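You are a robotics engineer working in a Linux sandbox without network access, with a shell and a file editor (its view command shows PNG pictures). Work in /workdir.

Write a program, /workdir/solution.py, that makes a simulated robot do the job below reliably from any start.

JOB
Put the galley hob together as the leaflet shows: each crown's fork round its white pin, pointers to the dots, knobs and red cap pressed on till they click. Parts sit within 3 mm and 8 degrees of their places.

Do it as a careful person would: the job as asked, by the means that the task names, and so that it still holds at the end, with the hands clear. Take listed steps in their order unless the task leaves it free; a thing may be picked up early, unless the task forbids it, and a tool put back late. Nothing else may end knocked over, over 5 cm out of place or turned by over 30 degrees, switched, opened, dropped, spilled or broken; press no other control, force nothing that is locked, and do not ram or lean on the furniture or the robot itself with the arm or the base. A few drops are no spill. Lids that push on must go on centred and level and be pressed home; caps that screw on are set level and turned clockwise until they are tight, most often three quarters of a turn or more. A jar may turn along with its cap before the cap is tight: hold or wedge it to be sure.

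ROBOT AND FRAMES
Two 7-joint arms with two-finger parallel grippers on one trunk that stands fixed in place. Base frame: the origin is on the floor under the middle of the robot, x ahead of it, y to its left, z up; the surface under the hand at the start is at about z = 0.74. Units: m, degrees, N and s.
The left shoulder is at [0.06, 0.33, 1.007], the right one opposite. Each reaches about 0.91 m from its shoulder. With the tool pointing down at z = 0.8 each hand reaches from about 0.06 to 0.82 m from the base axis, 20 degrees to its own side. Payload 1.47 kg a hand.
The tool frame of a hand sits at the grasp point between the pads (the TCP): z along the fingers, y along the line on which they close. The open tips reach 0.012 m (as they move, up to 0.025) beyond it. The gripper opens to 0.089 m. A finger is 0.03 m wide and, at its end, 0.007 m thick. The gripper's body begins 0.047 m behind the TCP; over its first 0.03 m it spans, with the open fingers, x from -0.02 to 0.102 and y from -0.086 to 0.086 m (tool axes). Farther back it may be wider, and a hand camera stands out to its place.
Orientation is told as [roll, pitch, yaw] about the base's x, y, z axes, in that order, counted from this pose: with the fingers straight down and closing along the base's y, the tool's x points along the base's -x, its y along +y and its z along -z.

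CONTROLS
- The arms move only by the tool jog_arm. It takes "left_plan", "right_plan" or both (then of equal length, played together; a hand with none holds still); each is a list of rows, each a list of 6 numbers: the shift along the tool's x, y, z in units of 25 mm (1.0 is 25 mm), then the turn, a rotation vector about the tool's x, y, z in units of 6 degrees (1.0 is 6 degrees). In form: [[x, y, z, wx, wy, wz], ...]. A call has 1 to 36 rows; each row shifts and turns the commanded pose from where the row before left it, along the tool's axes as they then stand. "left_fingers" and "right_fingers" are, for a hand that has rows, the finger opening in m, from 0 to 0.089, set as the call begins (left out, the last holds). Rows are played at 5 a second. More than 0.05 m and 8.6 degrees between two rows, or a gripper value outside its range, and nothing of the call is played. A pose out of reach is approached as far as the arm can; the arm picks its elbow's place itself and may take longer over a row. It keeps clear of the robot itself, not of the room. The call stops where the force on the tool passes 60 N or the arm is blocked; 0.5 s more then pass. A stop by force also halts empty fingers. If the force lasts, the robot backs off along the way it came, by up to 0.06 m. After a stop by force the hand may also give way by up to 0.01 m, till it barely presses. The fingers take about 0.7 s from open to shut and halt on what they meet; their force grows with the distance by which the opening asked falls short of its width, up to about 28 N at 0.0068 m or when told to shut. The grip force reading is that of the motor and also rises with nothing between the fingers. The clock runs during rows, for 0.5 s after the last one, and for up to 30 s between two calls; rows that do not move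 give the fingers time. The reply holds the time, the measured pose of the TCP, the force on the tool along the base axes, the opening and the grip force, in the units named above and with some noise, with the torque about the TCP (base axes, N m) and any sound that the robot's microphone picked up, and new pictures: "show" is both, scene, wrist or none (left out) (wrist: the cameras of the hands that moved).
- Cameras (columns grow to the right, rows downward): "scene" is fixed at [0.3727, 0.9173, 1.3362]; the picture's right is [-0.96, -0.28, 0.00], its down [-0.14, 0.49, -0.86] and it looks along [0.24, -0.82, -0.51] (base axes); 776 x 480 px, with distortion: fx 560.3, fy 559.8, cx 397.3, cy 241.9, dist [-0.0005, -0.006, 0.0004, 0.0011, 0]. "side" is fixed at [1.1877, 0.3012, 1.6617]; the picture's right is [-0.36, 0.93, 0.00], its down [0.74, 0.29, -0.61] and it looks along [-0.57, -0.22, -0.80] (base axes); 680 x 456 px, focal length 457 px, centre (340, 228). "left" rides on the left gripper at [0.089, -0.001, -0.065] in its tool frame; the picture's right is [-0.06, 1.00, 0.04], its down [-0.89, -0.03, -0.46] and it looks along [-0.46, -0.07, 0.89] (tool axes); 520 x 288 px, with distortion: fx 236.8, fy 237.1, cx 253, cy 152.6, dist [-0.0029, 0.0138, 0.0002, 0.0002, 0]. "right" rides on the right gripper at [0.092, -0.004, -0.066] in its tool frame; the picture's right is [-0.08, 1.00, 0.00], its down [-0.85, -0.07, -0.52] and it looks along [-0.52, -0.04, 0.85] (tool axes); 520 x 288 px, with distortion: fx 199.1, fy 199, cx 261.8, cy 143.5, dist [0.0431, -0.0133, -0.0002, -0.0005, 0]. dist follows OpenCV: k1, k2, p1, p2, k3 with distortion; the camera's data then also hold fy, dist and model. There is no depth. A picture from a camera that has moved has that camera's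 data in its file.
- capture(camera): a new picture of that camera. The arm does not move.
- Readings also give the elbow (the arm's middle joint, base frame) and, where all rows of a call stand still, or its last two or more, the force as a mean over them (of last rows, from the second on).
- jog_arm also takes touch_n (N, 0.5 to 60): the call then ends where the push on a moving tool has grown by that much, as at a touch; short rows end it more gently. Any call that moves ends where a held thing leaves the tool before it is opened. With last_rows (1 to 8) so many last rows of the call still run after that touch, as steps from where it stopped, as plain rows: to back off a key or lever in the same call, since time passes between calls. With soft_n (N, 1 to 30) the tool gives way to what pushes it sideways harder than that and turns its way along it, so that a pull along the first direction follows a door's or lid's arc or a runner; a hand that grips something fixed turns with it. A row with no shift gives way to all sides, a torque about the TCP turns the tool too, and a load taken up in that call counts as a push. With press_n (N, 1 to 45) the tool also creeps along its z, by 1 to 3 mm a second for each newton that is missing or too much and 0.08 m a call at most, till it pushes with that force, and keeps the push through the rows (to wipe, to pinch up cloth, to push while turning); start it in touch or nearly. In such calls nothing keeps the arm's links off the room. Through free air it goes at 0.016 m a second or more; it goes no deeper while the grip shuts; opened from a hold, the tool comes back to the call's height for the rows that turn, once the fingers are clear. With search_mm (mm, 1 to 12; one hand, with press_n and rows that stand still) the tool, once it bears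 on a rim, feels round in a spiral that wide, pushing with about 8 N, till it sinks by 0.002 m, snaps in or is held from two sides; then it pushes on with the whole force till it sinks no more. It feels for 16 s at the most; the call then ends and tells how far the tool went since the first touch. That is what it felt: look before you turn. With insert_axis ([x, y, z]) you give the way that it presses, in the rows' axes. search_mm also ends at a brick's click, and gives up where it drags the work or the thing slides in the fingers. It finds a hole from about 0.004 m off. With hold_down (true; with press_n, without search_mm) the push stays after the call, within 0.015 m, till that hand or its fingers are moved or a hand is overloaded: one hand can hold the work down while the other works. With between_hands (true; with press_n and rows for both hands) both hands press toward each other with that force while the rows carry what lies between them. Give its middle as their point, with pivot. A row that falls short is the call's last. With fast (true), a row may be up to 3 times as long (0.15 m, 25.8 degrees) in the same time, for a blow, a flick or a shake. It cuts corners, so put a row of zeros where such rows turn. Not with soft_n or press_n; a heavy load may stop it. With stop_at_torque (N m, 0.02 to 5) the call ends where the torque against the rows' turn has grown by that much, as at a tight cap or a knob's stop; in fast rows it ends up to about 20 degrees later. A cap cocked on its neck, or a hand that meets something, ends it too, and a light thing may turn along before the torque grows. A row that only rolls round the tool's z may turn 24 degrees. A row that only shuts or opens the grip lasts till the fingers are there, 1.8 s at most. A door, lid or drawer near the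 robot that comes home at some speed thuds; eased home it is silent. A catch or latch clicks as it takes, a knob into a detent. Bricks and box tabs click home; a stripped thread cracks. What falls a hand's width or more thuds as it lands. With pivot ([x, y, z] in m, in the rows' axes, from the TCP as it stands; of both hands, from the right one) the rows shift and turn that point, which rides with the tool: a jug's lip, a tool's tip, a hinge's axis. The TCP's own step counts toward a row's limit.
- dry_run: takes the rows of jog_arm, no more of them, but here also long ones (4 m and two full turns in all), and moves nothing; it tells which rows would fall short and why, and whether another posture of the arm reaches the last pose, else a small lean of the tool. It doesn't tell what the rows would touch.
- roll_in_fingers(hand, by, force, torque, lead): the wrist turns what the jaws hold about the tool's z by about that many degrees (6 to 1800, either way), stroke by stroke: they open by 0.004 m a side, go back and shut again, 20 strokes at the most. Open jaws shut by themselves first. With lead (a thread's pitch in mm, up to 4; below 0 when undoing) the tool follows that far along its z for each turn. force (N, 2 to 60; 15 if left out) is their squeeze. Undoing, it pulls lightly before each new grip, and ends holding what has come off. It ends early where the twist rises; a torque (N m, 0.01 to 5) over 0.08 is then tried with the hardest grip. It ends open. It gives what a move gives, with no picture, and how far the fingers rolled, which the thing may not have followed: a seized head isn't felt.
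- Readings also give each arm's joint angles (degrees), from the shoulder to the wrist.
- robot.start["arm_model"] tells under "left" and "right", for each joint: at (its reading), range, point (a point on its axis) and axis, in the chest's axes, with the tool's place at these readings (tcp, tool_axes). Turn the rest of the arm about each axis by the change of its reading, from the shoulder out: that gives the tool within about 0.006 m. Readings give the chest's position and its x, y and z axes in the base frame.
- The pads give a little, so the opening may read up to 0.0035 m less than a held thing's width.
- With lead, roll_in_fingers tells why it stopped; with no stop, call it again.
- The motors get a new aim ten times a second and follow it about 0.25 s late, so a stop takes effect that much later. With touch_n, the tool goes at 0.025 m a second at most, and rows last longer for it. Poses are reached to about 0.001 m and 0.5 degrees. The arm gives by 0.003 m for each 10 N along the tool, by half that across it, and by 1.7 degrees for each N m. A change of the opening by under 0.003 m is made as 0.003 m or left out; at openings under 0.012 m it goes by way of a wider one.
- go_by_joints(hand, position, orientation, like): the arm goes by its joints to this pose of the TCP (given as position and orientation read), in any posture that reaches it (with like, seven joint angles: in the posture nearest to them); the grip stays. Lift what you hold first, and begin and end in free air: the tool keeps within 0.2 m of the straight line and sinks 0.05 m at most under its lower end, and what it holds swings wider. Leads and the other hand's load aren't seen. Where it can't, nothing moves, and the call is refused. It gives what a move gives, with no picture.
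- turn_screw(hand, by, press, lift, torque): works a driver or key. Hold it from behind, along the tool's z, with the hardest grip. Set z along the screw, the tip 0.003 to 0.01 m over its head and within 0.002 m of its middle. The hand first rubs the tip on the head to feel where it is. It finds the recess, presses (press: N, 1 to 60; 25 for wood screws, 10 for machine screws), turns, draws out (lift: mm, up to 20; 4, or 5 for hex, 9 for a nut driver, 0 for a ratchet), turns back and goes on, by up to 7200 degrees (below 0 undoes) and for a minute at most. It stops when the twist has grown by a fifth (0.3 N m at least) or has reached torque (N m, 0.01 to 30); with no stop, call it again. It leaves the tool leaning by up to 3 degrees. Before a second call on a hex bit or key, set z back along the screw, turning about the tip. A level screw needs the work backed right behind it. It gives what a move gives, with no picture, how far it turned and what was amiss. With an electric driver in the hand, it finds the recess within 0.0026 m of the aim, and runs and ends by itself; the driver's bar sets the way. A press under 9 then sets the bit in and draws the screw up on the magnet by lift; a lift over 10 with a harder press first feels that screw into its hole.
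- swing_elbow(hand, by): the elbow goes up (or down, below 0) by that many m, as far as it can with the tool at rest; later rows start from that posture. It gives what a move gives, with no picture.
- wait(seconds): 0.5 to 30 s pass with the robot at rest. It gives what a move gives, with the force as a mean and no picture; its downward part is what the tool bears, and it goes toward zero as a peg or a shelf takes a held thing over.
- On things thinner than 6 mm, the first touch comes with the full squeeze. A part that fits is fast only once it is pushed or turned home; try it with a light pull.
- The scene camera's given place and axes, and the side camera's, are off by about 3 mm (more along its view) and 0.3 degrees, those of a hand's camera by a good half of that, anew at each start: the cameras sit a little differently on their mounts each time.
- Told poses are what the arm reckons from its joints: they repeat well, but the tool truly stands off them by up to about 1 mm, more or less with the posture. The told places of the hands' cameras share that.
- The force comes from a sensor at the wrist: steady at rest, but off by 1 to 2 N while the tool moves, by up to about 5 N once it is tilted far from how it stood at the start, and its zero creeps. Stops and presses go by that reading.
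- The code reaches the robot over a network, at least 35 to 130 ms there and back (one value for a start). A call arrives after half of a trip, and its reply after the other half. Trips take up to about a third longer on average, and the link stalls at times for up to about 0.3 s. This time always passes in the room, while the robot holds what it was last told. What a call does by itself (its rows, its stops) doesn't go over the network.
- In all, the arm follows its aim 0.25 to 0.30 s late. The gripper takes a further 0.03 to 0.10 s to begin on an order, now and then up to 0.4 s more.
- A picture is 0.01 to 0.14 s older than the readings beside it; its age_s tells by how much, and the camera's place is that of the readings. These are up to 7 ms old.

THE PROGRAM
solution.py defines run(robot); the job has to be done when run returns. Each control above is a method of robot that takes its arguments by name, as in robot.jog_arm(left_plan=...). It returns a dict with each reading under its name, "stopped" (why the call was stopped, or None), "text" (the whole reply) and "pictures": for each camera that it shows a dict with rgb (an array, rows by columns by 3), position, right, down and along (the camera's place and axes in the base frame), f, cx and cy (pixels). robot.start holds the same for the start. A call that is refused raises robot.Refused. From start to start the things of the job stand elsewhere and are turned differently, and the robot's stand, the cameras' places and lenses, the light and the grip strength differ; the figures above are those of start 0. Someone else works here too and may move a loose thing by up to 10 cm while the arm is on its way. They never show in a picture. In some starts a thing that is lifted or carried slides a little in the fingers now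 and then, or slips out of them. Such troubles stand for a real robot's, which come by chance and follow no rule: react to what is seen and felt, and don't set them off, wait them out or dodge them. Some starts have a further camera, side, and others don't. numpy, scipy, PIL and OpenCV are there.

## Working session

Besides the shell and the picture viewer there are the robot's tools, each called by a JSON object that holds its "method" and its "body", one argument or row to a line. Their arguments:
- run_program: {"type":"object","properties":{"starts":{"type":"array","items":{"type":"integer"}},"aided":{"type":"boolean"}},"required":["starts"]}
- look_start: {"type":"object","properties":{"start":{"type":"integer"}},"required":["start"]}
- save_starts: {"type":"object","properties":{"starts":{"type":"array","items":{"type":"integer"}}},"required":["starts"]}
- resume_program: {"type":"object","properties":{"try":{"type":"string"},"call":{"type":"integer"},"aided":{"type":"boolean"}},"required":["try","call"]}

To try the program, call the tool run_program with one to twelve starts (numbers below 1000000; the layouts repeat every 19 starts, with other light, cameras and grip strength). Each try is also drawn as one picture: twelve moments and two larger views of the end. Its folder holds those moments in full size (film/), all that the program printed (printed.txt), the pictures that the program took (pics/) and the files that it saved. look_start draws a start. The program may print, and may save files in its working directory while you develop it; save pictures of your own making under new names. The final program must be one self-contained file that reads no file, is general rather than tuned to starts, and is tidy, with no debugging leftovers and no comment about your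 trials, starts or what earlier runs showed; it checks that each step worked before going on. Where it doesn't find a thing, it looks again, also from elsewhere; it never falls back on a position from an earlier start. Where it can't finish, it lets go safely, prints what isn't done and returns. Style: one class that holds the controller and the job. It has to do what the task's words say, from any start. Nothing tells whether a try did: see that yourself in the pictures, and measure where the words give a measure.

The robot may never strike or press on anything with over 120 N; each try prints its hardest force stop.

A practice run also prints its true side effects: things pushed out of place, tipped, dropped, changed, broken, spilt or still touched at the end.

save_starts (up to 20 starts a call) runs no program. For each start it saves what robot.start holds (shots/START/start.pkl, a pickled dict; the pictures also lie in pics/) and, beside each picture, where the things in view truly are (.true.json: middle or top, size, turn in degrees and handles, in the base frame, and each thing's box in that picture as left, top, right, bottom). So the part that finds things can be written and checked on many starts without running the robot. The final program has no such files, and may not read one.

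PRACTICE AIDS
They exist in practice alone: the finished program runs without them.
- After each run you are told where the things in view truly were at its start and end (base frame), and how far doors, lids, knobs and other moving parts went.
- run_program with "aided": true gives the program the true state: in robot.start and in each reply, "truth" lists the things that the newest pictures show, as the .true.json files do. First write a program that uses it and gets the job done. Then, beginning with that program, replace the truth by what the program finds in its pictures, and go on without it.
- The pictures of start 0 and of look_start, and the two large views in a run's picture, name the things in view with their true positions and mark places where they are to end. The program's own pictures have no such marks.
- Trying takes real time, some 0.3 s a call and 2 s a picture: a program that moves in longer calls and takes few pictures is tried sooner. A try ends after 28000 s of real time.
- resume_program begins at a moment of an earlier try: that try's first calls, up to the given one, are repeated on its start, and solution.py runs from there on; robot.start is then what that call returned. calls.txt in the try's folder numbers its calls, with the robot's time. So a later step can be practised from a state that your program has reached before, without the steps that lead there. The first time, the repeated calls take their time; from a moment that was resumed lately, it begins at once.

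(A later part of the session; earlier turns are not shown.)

```bash
cd /workdir && wc -l src/*.py && cat src/f_job.py
```

```text
   96 src/a_geom.py
  111 src/b_model.py
  166 src/c_fit.py
  201 src/d_find.py
  137 src/e_arm.py
  579 src/f_job.py
 1290 total
# ----------------------------------------------------------------------------------- the job

# The leaflet's steps: label, kind, and the seat in the hob's frame (mm) with its bearing.
STEPS = [("large crown", "large crown", (BURNER_X, BURNER_Y, 1.1), 180),
         ("small crown", "small crown", (BURNER_X, -BURNER_Y, 1.1), 180),
         ("large cap", "large cap", (BURNER_X, BURNER_Y, 18), 0),
         ("small cap", "small cap", (BURNER_X, -BURNER_Y, 18), 0),
         ("left pan support", "pan support", (BURNER_X, BURNER_Y, 0), 0),
         ("right pan support", "pan support", (BURNER_X, -BURNER_Y, 0), 0),
         ("left knob", "knob", (SPINDLE_X, BURNER_Y, 3), 0),
         ("right knob", "knob", (SPINDLE_X, -BURNER_Y, 3), 0),
         ("red cap", "red cap", (SPINDLE_X, 0, 3), 0)]

# Flat spots of the hob's top (mm) where a part can be set down and taken again.
LAYBYS = [(-92, 155, 0), (-92, -155, 0), (-92, 49, 0), (-92, -49, 0)]

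TURNS = np.arange(0, 360, 15)
LEANS = np.array([-42, -32, -24, -16, -8, 0, 8, 16, 24, 32, 42, 52, 62, 72, 82, 90])
REGRASP_COST = 3.0
STILL = [0.0] * 6
TABLE_GUESS = 0.74


class HobFitter:
    """Works with one hand at a time, while the other waits beside the table."""

    def __init__(self, robot):
        self.robot = robot
        self.reply = robot.start
        self.hand = "left"
        self.lens = {hand: np.eye(4) for hand in SIDE}
        self.hobs = {}
        self.scale, self.hob_solids, self.furniture = 1.0, [], []
        self.aims = {}
        self.parts = []
        self.held, self.in_hand = None, None
        self.clicked = False

    # ------------------------------------------------------------------------------ moving

    def read(self, name):
        return self.reply[f"{self.hand}_{name}"]

    @property
    def tool(self):
        turn = Rotation.from_euler("xyz", self.read("orientation"), degrees=True)
        return pose(self.read("position"), turn.as_matrix() @ FINGERS_DOWN)

    @property
    def aim(self):
        """The commanded pose, which the arm follows in steps of 1 mm and half a degree."""
        lag = inverse(self.tool) @ self.aims.get(self.hand, self.tool)
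        return self.tool @ pose(np.clip(lag[:3, 3], -0.0006, 0.0006),
                                rot(np.clip(rotvec(lag), -0.3, 0.3)))

    @property
    def hob(self):
        return self.hobs[self.hand]

    def path(self, waypoints, step):
        """Poses at most a step apart, with the wrist turning the way that its range allows."""
        def coordinates(tool, wrist):
            slant, heading = split(tool)
            near = bearing(tool[:3, 3] - SHOULDER[self.hand]) + SIDE[self.hand] * wrist
            return np.array([*tool[:3, 3], *slant, near + wrap(heading - near)])

        poses, start = [], coordinates(self.aim, self.read("joint angles")[6])
        for goal in waypoints:
            end = coordinates(goal, posture(self.hand, goal)[0][6])
            if length((end - start)[:2]) < 0.05 and abs(wrap(end[6] - start[6])) < 12:
                end[6] = start[6] + wrap(end[6] - start[6])
            count = int(max(length((end - start)[:3]) / step, length((end - start)[3:]) / 7.5)) + 1
            poses += [pose(at[:3], rot(at[3:6]) @ tool_axes(at[6]))
                      for at in np.linspace(start, end, count + 1)]
            start = end
        return poses[1:]

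    def jog(self, rows, opening=None, **options):
        """Plays rows. True if they ran to their end."""
        options[f"{self.hand}_plan"] = rows
        if opening is not None:
            options[f"{self.hand}_fingers"] = float(np.clip(opening, 0, WIDE_OPEN))
        self.reply = self.robot.jog_arm(**options)
        self.clicked |= "click" in self.reply["text"]
        if self.reply["stopped"] or "press_n" in options:
            self.aims[self.hand] = self.tool
        if self.held and self.read("gripper_width") < 0.4 * self.held.kind.width:
            self.held.frame, self.held = self.tool @ self.in_hand, None
            raise RuntimeError("it slipped out of the fingers")
        return not self.reply["stopped"]

    def move(self, *waypoints, step=0.04, look=False, **options):
        poses = [self.aim] + self.path(waypoints, step)
        changes = [inverse(start) @ end for start, end in zip(poses, poses[1:])]
        rows = [np.r_[change[:3, 3] / 0.025, rotvec(change) / 6].tolist() for change in changes]
        rows += [STILL] * 2 * look
        self.aims[self.hand] = waypoints[-1]
        for first in range(0, len(rows), 36):
            if look and first + 36 >= len(rows):
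                options["show"] = "wrist"
            if not self.jog(rows[first:first + 36], **options):
                log("      stop", self.read("contact_force"), goal=waypoints[-1], at=self.tool, q=self.read("joint angles"))  # dev
                return False
        log("      move", goal=waypoints[-1], at=self.tool, q=self.read("joint angles"))  # dev
        return True

    def travel(self, goal, opening=None, look=False):
        """Goes up, across and down to a goal, no higher than it takes to clear everything."""
        start, step = self.tool, 0.022 if self.held else 0.04
        points = hand_points(round(max(opening or 0, self.read("gripper_width")), 2))
        if self.held:
            points = np.vstack([points, apply(self.in_hand, skin(self.held.kind.solids, 0.01))])
        obstacles = self.obstacles(self.held)
        for height in min(start[2, 3], goal[2, 3]) + np.arange(0, 0.2, 0.012):
            corners = [shifted(end, UP * max(height - end[2, 3], 0)) for end in (start, goal)]
            crossing = self.path(corners, 0.02)[len(self.path(corners[:1], 0.02)):]
            if all(clearance(apply(tool, points), obstacles, 0.014) >= 0.014
                   and not self.exposure(apply(tool, points)) for tool in crossing):
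                break
        if apart(start, corners[0]) > 0.002:
            self.move(corners[0], step=step)
        self.raise_elbow()
        if not self.move(corners[1], goal, step=step, opening=opening, look=look):
            raise RuntimeError("the arm was stopped on its way")

    def raise_elbow(self):
        """Brings the arm back to its elbow-up posture, if it has drifted and the hand is high."""
        tool = self.tool
        if abs(self.read("joint angles")[2]) > 35 and tool[2, 3] > 0.88 and not self.held:
            with suppress(self.robot.Refused):
                self.reply = self.robot.go_by_joints(
                    hand=self.hand, position=self.read("position"),
                    orientation=self.read("orientation"), like=posture(self.hand, tool)[0].tolist())

    def park(self):
        side = SIDE[self.hand]
        lifted = shifted(self.tool, UP * max(0.93 - self.tool[2, 3], 0))
        self.move(lifted, pose([0.38, 0.55 * side, 1.03], tool_axes(35 * side)))
        self.raise_elbow()

    def use(self, hand):
        if hand != self.hand:
            self.park()
            self.hand = hand

    # ----------------------------------------------------------------------------- looking

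    def view(self):
        """The newest picture of the working hand's camera."""
        picture = self.reply["pictures"][self.hand]
        axes = np.array([picture["right"], picture["down"], picture["along"]]).T
        told = pose(picture["position"], Rotation.from_matrix(axes).as_matrix())
        view = SimpleNamespace(
            hand=self.hand, told=told, camera=told @ self.lens[self.hand],
            image=cv2.GaussianBlur(np.asarray(picture["rgb"], np.float32), (0, 0), 0.7),
            focal=np.array([picture["f"], picture.get("fy", picture["f"])]),
            centre=np.array([picture["cx"], picture["cy"]]),
            distortion=np.array(picture.get("dist", [0] * 5)))
        view.free = np.pad(np.ones(np.subtract(view.image.shape[:2], 8), np.uint8), 4)
        blot(view.free, view, draw_fingers(self.read("gripper_width")), self.tool, 4)
        keep(self, view, picture)  # dev
        return view

    def camera_mount(self, hand):
        """The camera's place and line of sight in the tool's frame."""
        start = self.robot.start
        picture = start["pictures"][hand]
        axes = Rotation.from_euler("xyz", start[f"{hand}_orientation"], degrees=True).as_matrix()
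        offset = np.subtract(picture["position"], start[f"{hand}_position"])
        return np.array([offset, picture["along"]]) @ axes @ FINGERS_DOWN

    def look(self, point, distance, turn=0, lean=30):
        """A view of a point, from as near to the wished side and lean as is easy and clear."""
        place, sight = self.camera_mount(self.hand)
        azimuth = bearing(point - SHOULDER[self.hand])
        choices = sorted(product(range(-120, 121, 15), range(-10, 66, 5), (0, 0.03, 0.07, 0.14)),
                         key=lambda c: abs(c[0] - turn) / 3 + abs(c[1] - lean) + 500 * c[2])
        for turn, lean, back in choices:
            axes = tool_axes(azimuth + turn, lean)
            tool = pose(point - axes @ (place + sight * (distance + back)), axes)
            points = apply(tool, hand_points(WIDE_OPEN))
            if (strain(self.hand, tool) < 1 and not self.exposure(points)
                    and clearance(points, self.obstacles()) >= 0.02):
                self.travel(tool, WIDE_OPEN, look=True)
                return self.view()
        raise RuntimeError("no view of it is within reach")

    def look_round(self, point, distance=0.2):
        """Three views of a point, beginning on the side that the hand is turned to."""
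        side = 1 if SIDE[self.hand] * self.read("joint angles")[6] > 0 else -1
        return [self.look(point, distance, turn * side, lean)
                for turn, lean in ((75, 0), (0, 30), (-75, 0))]

    def survey(self, shift=0.0):
        """Views of the whole work from above."""
        views = []
        for hand in sorted(SIDE, key=lambda hand: hand != self.hand):
            self.use(hand)
            for column in range(6, 0, -1) if hand == "left" else range(-5, 1):
                near = column % 2
                point = np.array([0.70 - 0.14 * near + shift, 0.12 * column + shift, TABLE_GUESS])
                turn = -bearing(point - SHOULDER[hand])
                views.append(self.look(point, 0.35, turn, 30 - 5 * near))
        return views

    def measure_hob(self, views, frame, scale):
        """Fits the hob's pose and size together with the error in each camera's mounting."""
        solids, scales = draw_hob(scale), []
        for hand in sorted(SIDE, key=lambda hand: hand != self.hand):
            self.use(hand)
            own = [view for view in views if view.hand == hand]
            for x, y, distance, turn, lean in ((0, 0, 0.26, 0, 30), (-0.03, 0.04, 0.21, 75, 5),
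                                               (-0.06, 0.04, 0.19, 0, 0),
                                               (-0.03, 0.04, 0.21, -75, 5),
                                               (0.03, 0.09, 0.18, 0, 25)):
                own.append(self.look(apply(frame, [x, y * SIDE[hand], 0]), distance, turn, lean))

            def placing(view, by):
                camera = view.told @ nudged(np.eye(4), by[7:])
                return inverse(camera) @ nudged(frame, by) @ pose(axes=np.eye(3) * (1 + by[6] / 100))

            found = fit(own, solids, placing, [5, 5, 5, 0.1, 0.1, 1, 1, 2, 2, 2, 0.25, 0.25, 0.25],
                        [8, 6, 4, 3, 3, 2, 2, 1.5, 1.5])
            self.hobs[hand], self.lens[hand] = nudged(frame, found), nudged(np.eye(4), found[7:])
            scales.append(scale * (1 + found[6] / 100))
            log("calibrated", hand, found, scales)  # dev
        for view in views:
            view.camera = view.told @ self.lens[view.hand]
        self.set_scale(np.mean(scales))

    def set_scale(self, scale):
        board = -HOB_HEIGHT * scale
        self.scale, self.hob_solids = scale, draw_hob(scale)
        self.furniture = [block((-175, 150), (-410, 410), (board - 50, board - 3)),
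                          block((-300, 500), (-900, 900), (board - 200, board - BOARD_THICKNESS))]
        kinds = draw_kinds(scale)
        self.parts = [SimpleNamespace(label=label, kind=kinds[name], frame=None, done=False, lost=True, pressed=False,
                                      seat=pose(np.array(seat) * MM * scale, rot(UP * turn)))
                      for label, name, seat, turn in STEPS]

    def local_hob(self, views):
        """The hob's pose as these views show it, which takes out the arm's error near them."""
        masked = [SimpleNamespace(**{**vars(view), "free": view.free.copy()}) for view in views]
        for view, part in product(masked, self.parts):
            if part.frame is not None:
                blot(view.free, view, part.kind.solids, part.frame)
        return fit_pose(masked, self.hob_solids, self.hob, [1, 1, 0.5, 0.03, 0.03, 0.1], [3, 2, 1.5])

    def spot(self, views, wanted, on_hob):
        """Gives each wanted part the best-matching place in overhead views that no other has."""
        floors = [self.hob[2, 3] - HOB_HEIGHT * MM * self.scale - 0.002]
        if on_hob:
            floors.append(self.hob[2, 3])
        else:
            for view in views:
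                blot(view.free, view, self.hob_solids[:1], self.hob, 1)
        matches = []
        for kind, floor in product({part.kind.name: part.kind for part in wanted}.values(), floors):
            for guess in part_guesses(kind, *overhead(views, floor + 0.65 * kind.height), floor):
                near = nearest_views(views, middle(kind, guess), 3)
                matches.append((*match_part(near, kind, guess), kind))
        for part in wanted:
            part.frame = None
        for frame, score, kind in sorted(matches, key=lambda match: -match[1]):
            takers = [part for part in wanted if part.frame is None and part.kind is kind]
            taken = any(part.frame is not None and (part.kind.family == "support") == (kind.family == "support")
                        and length((middle(part.kind, part.frame) - middle(kind, frame))[:2])
                        < 0.7 * (kind.radius + part.kind.radius) for part in self.parts)
            if takers and not taken and score > 0.2:
                takers[0].frame, takers[0].lost = frame, False
                log("spotted", takers[0].label, frame, score, truth_error(self, kind, frame))  # dev

    def measure(self, part):
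        """Measures a part's pose from close by. None if it is not where it was last seen."""
        kind = part.kind
        views = self.look_round(middle(kind, part.frame), 0.23 if kind.family == "support" else 0.19)
        frame, score = match_part(views, kind, part.frame, thorough=True)
        log("  measured", part.label, self.hand, frame, score, truth_error(self, kind, frame))  # dev
        if score < FAIR_MATCH:
            return None
        part.frame = frame
        return views

    def search(self, part):
        """Looks for a part around its last place, and then over the whole table."""
        for wide in ([False] if part.frame is not None else []) + [True]:
            if wide:
                views = self.survey(np.random.uniform(-0.03, 0.03))
            else:
                views = self.look_round(np.append(part.frame[:2, 3], TABLE_GUESS), 0.33)
            self.spot(views, [part], on_hob=True)
            if part.frame is not None:
                self.use(self.nearest_hand(part.frame))
                views = self.measure(part)
                if views:
                    return views
        part.frame = None
        raise RuntimeError("it was not found")

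    def nearest_hand(self, frame):
        return min(SIDE, key=lambda hand: length(frame[:3, 3] - SHOULDER[hand]) - 0.05 * (hand == self.hand))

    def measure_held(self, view):
        """Updates the held part's pose in the fingers."""
        kind, tool = self.held.kind, self.tool
        centre = pose(apply(inverse(self.in_hand), UP * tip_reach(kind.width) * 0.75))

        def placed(by):
            return nudged(self.in_hand @ centre, by) @ inverse(centre)

        results = []
        for spread, reaches, bonus in (([0.7, 0.7, 0.7, 0.3, 1, 1], [3, 2, 2], 0.1),
                                       ([4, 0.7, 4, 0.3, 6, 4], [12, 8, 5, 3, 2, 2], 0)):
            by = fit([view], kind.solids, lambda view, by: inverse(view.camera) @ tool @ placed(by),
                     spread, reaches)
            results.append((agreement([view], kind.solids, tool @ placed(by), 1.3)[0] + bonus, by))
        log("  in hand", *results[0], *results[1])  # dev
        self.in_hand = placed(max(results, key=lambda result: result[0])[1])
        self.held.frame = tool @ self.in_hand
        log("    held", truth_error(self, kind, self.held.frame))  # dev

    def is_seated(self, part, views):
        offset = inverse(self.local_hob(views) @ part.seat) @ part.frame
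        turn = wrap(bearing(offset[:3, 0]), part.kind.symmetry) if part.kind.symmetry else 0
        if length(offset[:3, 3]) < 0.03: log("  SEATED?", part.label, offset[:3, 3] / MM, tilt(offset), turn)  # dev
        return (length(offset[:2, 3]) < 0.0028 and abs(offset[2, 3]) < 0.003 and tilt(offset) < 5
                and abs(turn) < 6)

    # ---------------------------------------------------------------------------- planning

    def obstacles(self, but=None):
        if not self.hobs:
            return []
        return [(self.hob_solids, self.hob), (self.furniture, self.hob)] + [
            (part.kind.solids, part.frame) for part in self.parts
            if part is not but and part.frame is not None]

    def exposure(self, points):
        """How deep points reach into the space beside and behind the kit, where things stand."""
        if not self.hobs:
            return 0.0
        x, y, z = apply(inverse(self.hob), points).T
        return np.max(np.maximum(np.abs(y) - 0.45, x - 0.17), initial=0.0, where=z < 0.09)

    def grasp_costs(self, hand, part, frame, layby=False):
        """How awkward each grasp (turn by lean) of a part at this pose is for a hand."""
        kind, obstacles = part.kind, self.obstacles(part)
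        costs = np.full((len(TURNS), len(LEANS)), np.inf)
        for (i, turn), (j, lean) in product(enumerate(TURNS), enumerate(LEANS)):
            width = kind.width if layby else grip_width(kind, turn)
            if not width or abs(lean - 5) > 30 + tilt(part.frame):
                continue
            hold = grasp(kind, turn, lean, width)
            tool = frame @ touchdown(kind, turn, lean) @ hold if layby else frame @ hold
            cost = strain(hand, tool)
            if cost == np.inf:
                continue
            if kind.family == "crown" and not layby and abs(wrap(turn, 180)) in (30, 45):
                pads = apply(hold, hand_points(round(width, 3)))
                if clearance(pads, [(kind.solids[-2:], np.eye(4))]) < 0.001:
                    continue
            opening = round(width + 0.016, 3)
            points = apply(tool, hand_points(opening) + UP * (tip_reach(width) - tip_reach(opening)))
            gap = clearance(points, obstacles, 0.006)
            if gap > 0.001:
                costs[i, j] = (cost + min(abs(lean) / 20, (lean / 20) ** 2) + 400 * (0.006 - gap)
                               + 4 * tool[2, 1] ** 2 + 30 * self.exposure(points))
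        if kind.family == "crown" and not layby:
            costs[abs(wrap(TURNS, 180)) > 30] += 0.7
        return costs

    def plan(self, part):
        """The hand, grasp and destination of the next transfer: to the seat, or to a lay-by."""
        count = len(TURNS)
        spins = range(0, count, max(part.kind.symmetry * count // 360, 1))
        picks = {hand: self.grasp_costs(hand, part, part.frame) + 0.3 * (hand != self.hand)
                 for hand in SIDE}
        seats = {hand: self.grasp_costs(hand, part, self.hob @ part.seat) for hand in SIDE}
        for costs in seats.values():
            costs[:, abs(LEANS - 5) > 30] = np.inf
            if part.kind.family == "crown":
                costs[abs(wrap(TURNS, 180)) > 30] = np.inf
        options = []

        def offer(hand, puts, place, spin, rest):
            costs = picks[hand] + np.roll(puts, -spin, axis=0)
            i, j = np.unravel_index(np.argmin(costs), costs.shape)
            if costs[i, j] + rest == np.inf:
                return
            width = grip_width(part.kind, TURNS[i])
            options.append(SimpleNamespace(
                cost=costs[i, j] + rest, hand=hand, width=width, grasp=grasp(part.kind, TURNS[i], LEANS[j], width),
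                turn=TURNS[i], lean=LEANS[j],  # dev
                place=place @ pose(axes=rot(UP * TURNS[spin])) @ touchdown(part.kind, TURNS[i], LEANS[j]), final=not rest))

        for hand, spin in product(SIDE, spins):
            offer(hand, seats[hand], part.seat, spin, 0)
        direct = min((option.cost for option in options), default=np.inf)
        floor = min(map(np.min, picks.values())) + min(map(np.min, seats.values()))
        if direct > floor + REGRASP_COST and part.kind.family != "support":
            for layby in LAYBYS:
                place = pose(np.array(layby) * MM * self.scale)
                ring = lathe([(part.kind.radius / MM + 10, 8), (10, 8)]).points
                if clearance(apply(self.hob @ place, ring), self.obstacles(part)) < 0.004:
                    continue
                puts = {hand: self.grasp_costs(hand, part, self.hob @ place, True) for hand in SIDE}
                for spin in range(count):
                    rest = min((np.roll(puts[hand], -spin, 0) + np.roll(seats[hand], -last, 0)).min()
                               for hand, last in product(SIDE, spins))
                    for hand in SIDE:
                        offer(hand, puts[hand], place, spin, REGRASP_COST + rest)
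        if not options:
            raise RuntimeError("no grasp of it is within reach")
        best = min(options, key=lambda option: option.cost)
        log("  plan", part.label, best.hand, best.turn, best.lean, best.final, best.place, best.cost, direct)  # dev
        return best

    # ---------------------------------------------------------------------------- handling

    def backed_off(self, tool, distance):
        """The tool drawn upward along the faces of its pads."""
        return shifted(tool, unit(UP - tool[:3, 1] * tool[2, 1]) * distance)

    def pick(self, part, plan, views):
        kind = part.kind
        self.travel(self.backed_off(part.frame @ plan.grasp, 0.04), plan.width + 0.016, look=True)
        view = self.view()
        seen = fit_pose([view], kind.solids, part.frame, [3, 3, 0.3, 0.3, 0.3, 2], [5, 3, 2])
        score = agreement([view], kind.solids, seen)[0]
        log("  last look", (seen - part.frame)[:3, 3] / MM, score)  # dev
        if score < 0.35 or apart(seen, part.frame) > 0.003:
            raise RuntimeError("it has been moved")
        part.frame = fit_pose(views + [view] * 2, kind.solids, part.frame, [1, 1, 1, 1, 1, 1], [2, 1.5])
        log("  joint", truth_error(self, kind, part.frame))  # dev
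        goal = part.frame @ plan.grasp
        if not any(self.move(goal, step=step, touch_n=5) for step in (0.004, 0.002)):
            if apart(self.tool, goal) > 0.004:
                raise RuntimeError("the fingers met something on the way to it")
            self.move(self.backed_off(self.tool, 0.001))
        self.jog([STILL], opening=0)
        log("  gripped", (self.read("gripper_width") - plan.width) / MM, self.read("contact_force"))  # dev
        if abs(self.read("gripper_width") - plan.width + 0.001) > 0.0035:
            self.jog([STILL], opening=plan.width + 0.016)
            raise RuntimeError("the fingers did not close on it")
        self.held, self.in_hand = part, inverse(self.tool) @ part.frame
        self.in_hand[1, 3] = inverse(plan.grasp)[1, 3]
        self.move(self.backed_off(self.tool, 0.02), step=0.008)

    def put(self, part, plan):
        """Carries the held part to its destination and lowers it until it rests there."""
        kind = part.kind
        entry = kind.travel + 0.002 if plan.final else 0.004
        place = self.hob @ plan.place
        for attempt in range(4):
            hover = shifted(place, UP * (entry + 0.012)) @ inverse(self.in_hand)
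            if attempt:
                self.move(hover, step=0.008, look=True)
            else:
                self.travel(hover, look=True)
            view = self.view()
            self.measure_held(view)
            place = self.local_hob([view]) @ plan.place
            log("  local hob", (place - self.hob @ plan.place)[:3, 3] / MM)  # dev
            goal = place @ inverse(self.in_hand)
            self.move(shifted(goal, UP * entry), step=0.004, touch_n=6)
            log("  entry", truth_error(self, kind, self.tool @ self.in_hand))  # dev
            self.move(shifted(goal, -UP * 0.008), step=0.001, touch_n=3)
            log("  touched", (self.tool - goal)[:3, 3] / MM, self.read("contact_force"), truth_error(self, kind, place))  # dev
            if plan.final and self.tool[2, 3] - goal[2, 3] > 0.003:
                self.push(8, search_mm=3)
                log("  searched", (self.tool - goal)[:3, 3] / MM, self.read("contact_force"), truth_error(self, kind, place))  # dev
            if not plan.final or self.tool[2, 3] - goal[2, 3] < 0.003:
                return
        raise RuntimeError("it did not go into its seat")

    def push(self, force, **options):
        self.jog([STILL] * 8, press_n=force, insert_axis=(-UP @ self.tool[:3, :3]).tolist(),
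                 **options)

    def push_until_click(self):
        for force in (15, 30, 45):
            if not self.clicked:
                self.push(force)
                log("  pressed", force, self.clicked, self.tool, self.read("contact_force"), self.reply.get(self.hand + "_mean force"))  # dev

    def press_home(self, part):
        """Presses on the top of a knob or the red cap with the fingertips together."""
        top = apply(part.frame, UP * part.kind.height)
        points, obstacles = hand_points(0.0), self.obstacles(part)
        tools = [pose(top, tool_axes(turn, lean)) @ pose(-UP * tip_reach(0))
                 for lean, turn in product((0, 4, 8), TURNS)]
        tool = min(tools, key=lambda tool: strain(self.hand, tool) + (180 - tilt(tool)) / 2
                   - 200 * clearance(apply(tool, points), obstacles, 0.01))
        self.travel(shifted(tool, UP * 0.015), 0)
        self.move(shifted(tool, -UP * 0.005), step=0.002, touch_n=4)
        log("  on top", (self.tool - tool)[:3, 3] / MM)  # dev
        self.push_until_click()
        self.move(shifted(tool, UP * 0.02))

    def release(self):
        part, self.held = self.held, None
        part.frame = self.tool @ self.in_hand
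        self.jog([STILL], opening=self.read("gripper_width") + 0.012)
        self.move(self.backed_off(self.aim, 0.035), step=0.012)

    def put_back(self, origin):
        """Returns the held part to where it was taken from."""
        self.travel(shifted(origin, UP * 0.02))
        self.move(shifted(origin, -UP * 0.005), step=0.002, touch_n=4)
        self.release()

    def fit_part(self, part):
        """One try at a part: measures it and, unless it is seated, moves it a stage on."""
        if not part.lost and apart(part.frame, self.hob @ part.seat) > 0.02:
            part.lost = True
            with suppress(RuntimeError):
                self.use(self.plan(part).hand)
            part.lost = False
        views = not part.lost and self.measure(part) or self.search(part)
        part.lost = False
        snaps = part.kind.family in ("knob", "button")
        if self.is_seated(part, views):
            part.done = self.clicked or part.pressed or not snaps
            if not part.done:
                self.press_home(part)
                part.pressed = True
            return
        plan = self.plan(part)
        if plan.hand != self.hand:
            self.use(plan.hand)
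            return
        self.pick(part, plan, views)
        origin, self.clicked = part.frame @ inverse(self.in_hand), False
        try:
            self.put(part, plan)
            if plan.final and snaps:
                self.push_until_click()
            self.release()
        finally:
            if self.held:
                self.put_back(origin)

    def find_kit(self):
        for shift in (0, 0.04, -0.04):
            views = self.survey(shift)
            found = find_hob(views, TABLE_GUESS + 0.052)
            if found:
                break
        else:
            raise RuntimeError("the hob was not found")
        self.hobs = dict.fromkeys(SIDE, found[0])
        self.set_scale(found[1])
        self.measure_hob(views, *found)
        self.spot(views, self.parts, on_hob=False)
        for left, right in combinations(self.parts, 2):
            if left.kind is right.kind and right.frame is not None:
                right.frame, left.frame = sorted([left.frame, right.frame], key=lambda f: f[1, 3])

    def run(self):
        for self.hand in SIDE:
            self.park()
        self.find_kit()
        for part in self.parts:
            if skip(part): continue  # dev
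            for _ in range(7):
                try:
                    self.fit_part(part)
                except RuntimeError as setback:
                    print(f"{part.label}: {setback}")
                    part.lost = True
                if part.done:
                    break
            else:
                print("NOT DONE", part.label)
        self.park()


def run(robot):
    HobFitter(robot).run()
```

```bash
cd /workdir && cat build.py dev/wrapper.py dev/ed.py lg.sh && ls
```

```text
"""build.py [dev [word,word]] : concatenates src/*.py into solution.py"""
import sys,glob,re
s='\n\n\n'.join(open(f).read().strip('\n') for f in sorted(glob.glob('/workdir/src/*.py')))+'\n'
if len(sys.argv)>1:
    s+=open('/workdir/dev/wrapper.py').read()+'ONLY=%r\n'%(sys.argv[2].split(',') if len(sys.argv)>2 and sys.argv[2] else [])
    if len(sys.argv)>3: s+=open(sys.argv[3]).read()
else: s=''.join(l for l in s.splitlines(True) if not l.rstrip().endswith('# dev'))
open('/workdir/solution.py','w').write(s);compile(s,'solution.py','exec');print(len(s.splitlines()),'lines')


# ---- development wrapper
import pickle, time, traceback, builtins
_LOG=open('log.txt','w');_VIEWS=[];_T0=time.time();_R=[None]
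_NAMES={'large burner crown':('large crown',-90,(5.6,0,11.5)),'small burner crown':('small crown',-90,(5.5,0,11.5)),'large burner cap':('large cap',0,(0,0,7.6)),'small burner cap':('small cap',0,(0,0,7.6)),'control knob':('knob',90,(0,0,12)),'igniter cap':('red cap',0,(0,0,8)),'pan support':('pan support',0,(0,0,24))}
def _f(x):
    if isinstance(x,np.ndarray) and x.shape==(4,4): return '<%.4f %.4f %.4f b%.1f t%.1f>'%(*x[:3,3],bearing(x[:3,0]),tilt(x))
    if isinstance(x,(np.ndarray,list,tuple)): return '['+' '.join(_f(y) for y in x)+']'
    if isinstance(x,float): return '%.4f'%x if 0.003<abs(x)<0.09 and round(x,4)==x else '%.2f'%x if abs(x)<10 else '%.1f'%x
    return str(x)
def log(*a,goal=None,at=None,q=None):
    if goal is not None: a+=('%.3f %.3f %.3f h%.0f l%.0f'%(*goal[:3,3],split(goal)[1],length(split(goal)[0])),'err',(at-goal)[:3,3]/MM,rotvec(at@inverse(goal)),[int(x) for x in q])
    builtins.print(*map(_f,a),file=_LOG,flush=True)
def print(*a): builtins.print(*a);log('PRINT',*a)
def keep(job,view,picture):
    d={k:v for k,v in vars(view).items() if k not in('image','free')}
    d.update(png=cv2.imencode('.png',np.asarray(picture['rgb']))[1].tobytes(),tool=job.tool,width=job.read('gripper_width'),call=_R[0].n,truth=job.reply.get('truth'),held=job.held and job.held.label,in_hand=job.in_hand,
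      frames={p.label:p.frame for p in job.parts},hob=job.hobs.get(job.hand),scale=job.scale)
    log('     view',len(_VIEWS));_VIEWS.append(d)
def truth_error(job,kind,frame):
    T=[t for t in job.reply.get('truth') or [] if _NAMES.get(t['name'],[0])[0]==kind.name]
    if not T:return ''
    _,dy,c=_NAMES[T[0]['name']];p=apply(frame,np.array(c)*MM*job.scale)
    t=min(T,key=lambda t:length(p-t['centre']))
    return 'est-true '+_f((p-t['centre'])/MM)+(' yaw %.1f'%wrap(bearing(frame[:3,0])-t['yaw']-dy,kind.symmetry) if kind.symmetry else '')+' tilt %.0f/%s'%(tilt(frame),t['tilt'])
def skip(part): return bool(ONLY) and not any(w in part.label for w in ONLY)
class _Spy:
    def __init__(s,r): s.r=r;s.start=r.start;s.Refused=r.Refused;s.n=0;s.keys=set(r.start)
    def __getattr__(s,name):
        def call(**k):
            r=getattr(s.r,name)(**k);s.n+=1
            extra={x:r[x] for x in r if x not in s.keys and 'mean force' not in x and 'joints allow' not in x and x!='truth'}
            if r['stopped'] or extra or name!='jog_arm' or 'press_n' in k: log('    call',s.n,r['clock'],name,{x:v for x,v in k.items() if 'plan' not in x and x not in('like','insert_axis')},(r['stopped'] or '').split('; the commanded')[0].replace('the force on the tool changed by as much as was asked','TOUCH')[:230],extra or '')
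            for l in r['text'].splitlines():
                if any(w in l for w in('sound','click','thud','heard','micro')):log('    TEXT',s.n,l)
            s.clock=r['clock'];return r
        return call
def run(robot):
    _R[0]=_Spy(robot)
    try: HobFitter(_R[0]).run()
    except Exception: print(traceback.format_exc()[-900:])
    pickle.dump(_VIEWS,open('views.pkl','wb'));print('calls',_R[0].n,'views',len(_VIEWS),'clock',_R[0].clock,'real %.0f cpu %.0f'%(time.time()-_T0,time.process_time()))
class F:
    def __init__(s,p): s.p='/workdir/src/'+p if '/' not in p else p;s.s=open(s.p).read()
    def rep(s,a,b):
        assert a in s.s,a
        s.s=s.s.replace(a,b);open(s.p,'w').write(s.s)
    def between(s,a,b,new):
        i=s.s.index(a);j=s.s.index(b,i) if b else len(s.s);s.s=s.s[:i]+new+s.s[j:];open(s.p,'w').write(s.s)
#!/bin/bash
# lg.sh run pattern
grep -E "$2" runs/$1/log.txt | sed -e 's/stopped in row .* the force on the tool changed by as much.*/TOUCH/' -e 's/{"[a-z]* joints allow[^}]*}//' -e 's/est-true/et/' | cut -c1-${3:-200}
build.py
dev
lg.sh
mont.py
pics
runs
shots
solution.py
src
start0
truth.py
v
```

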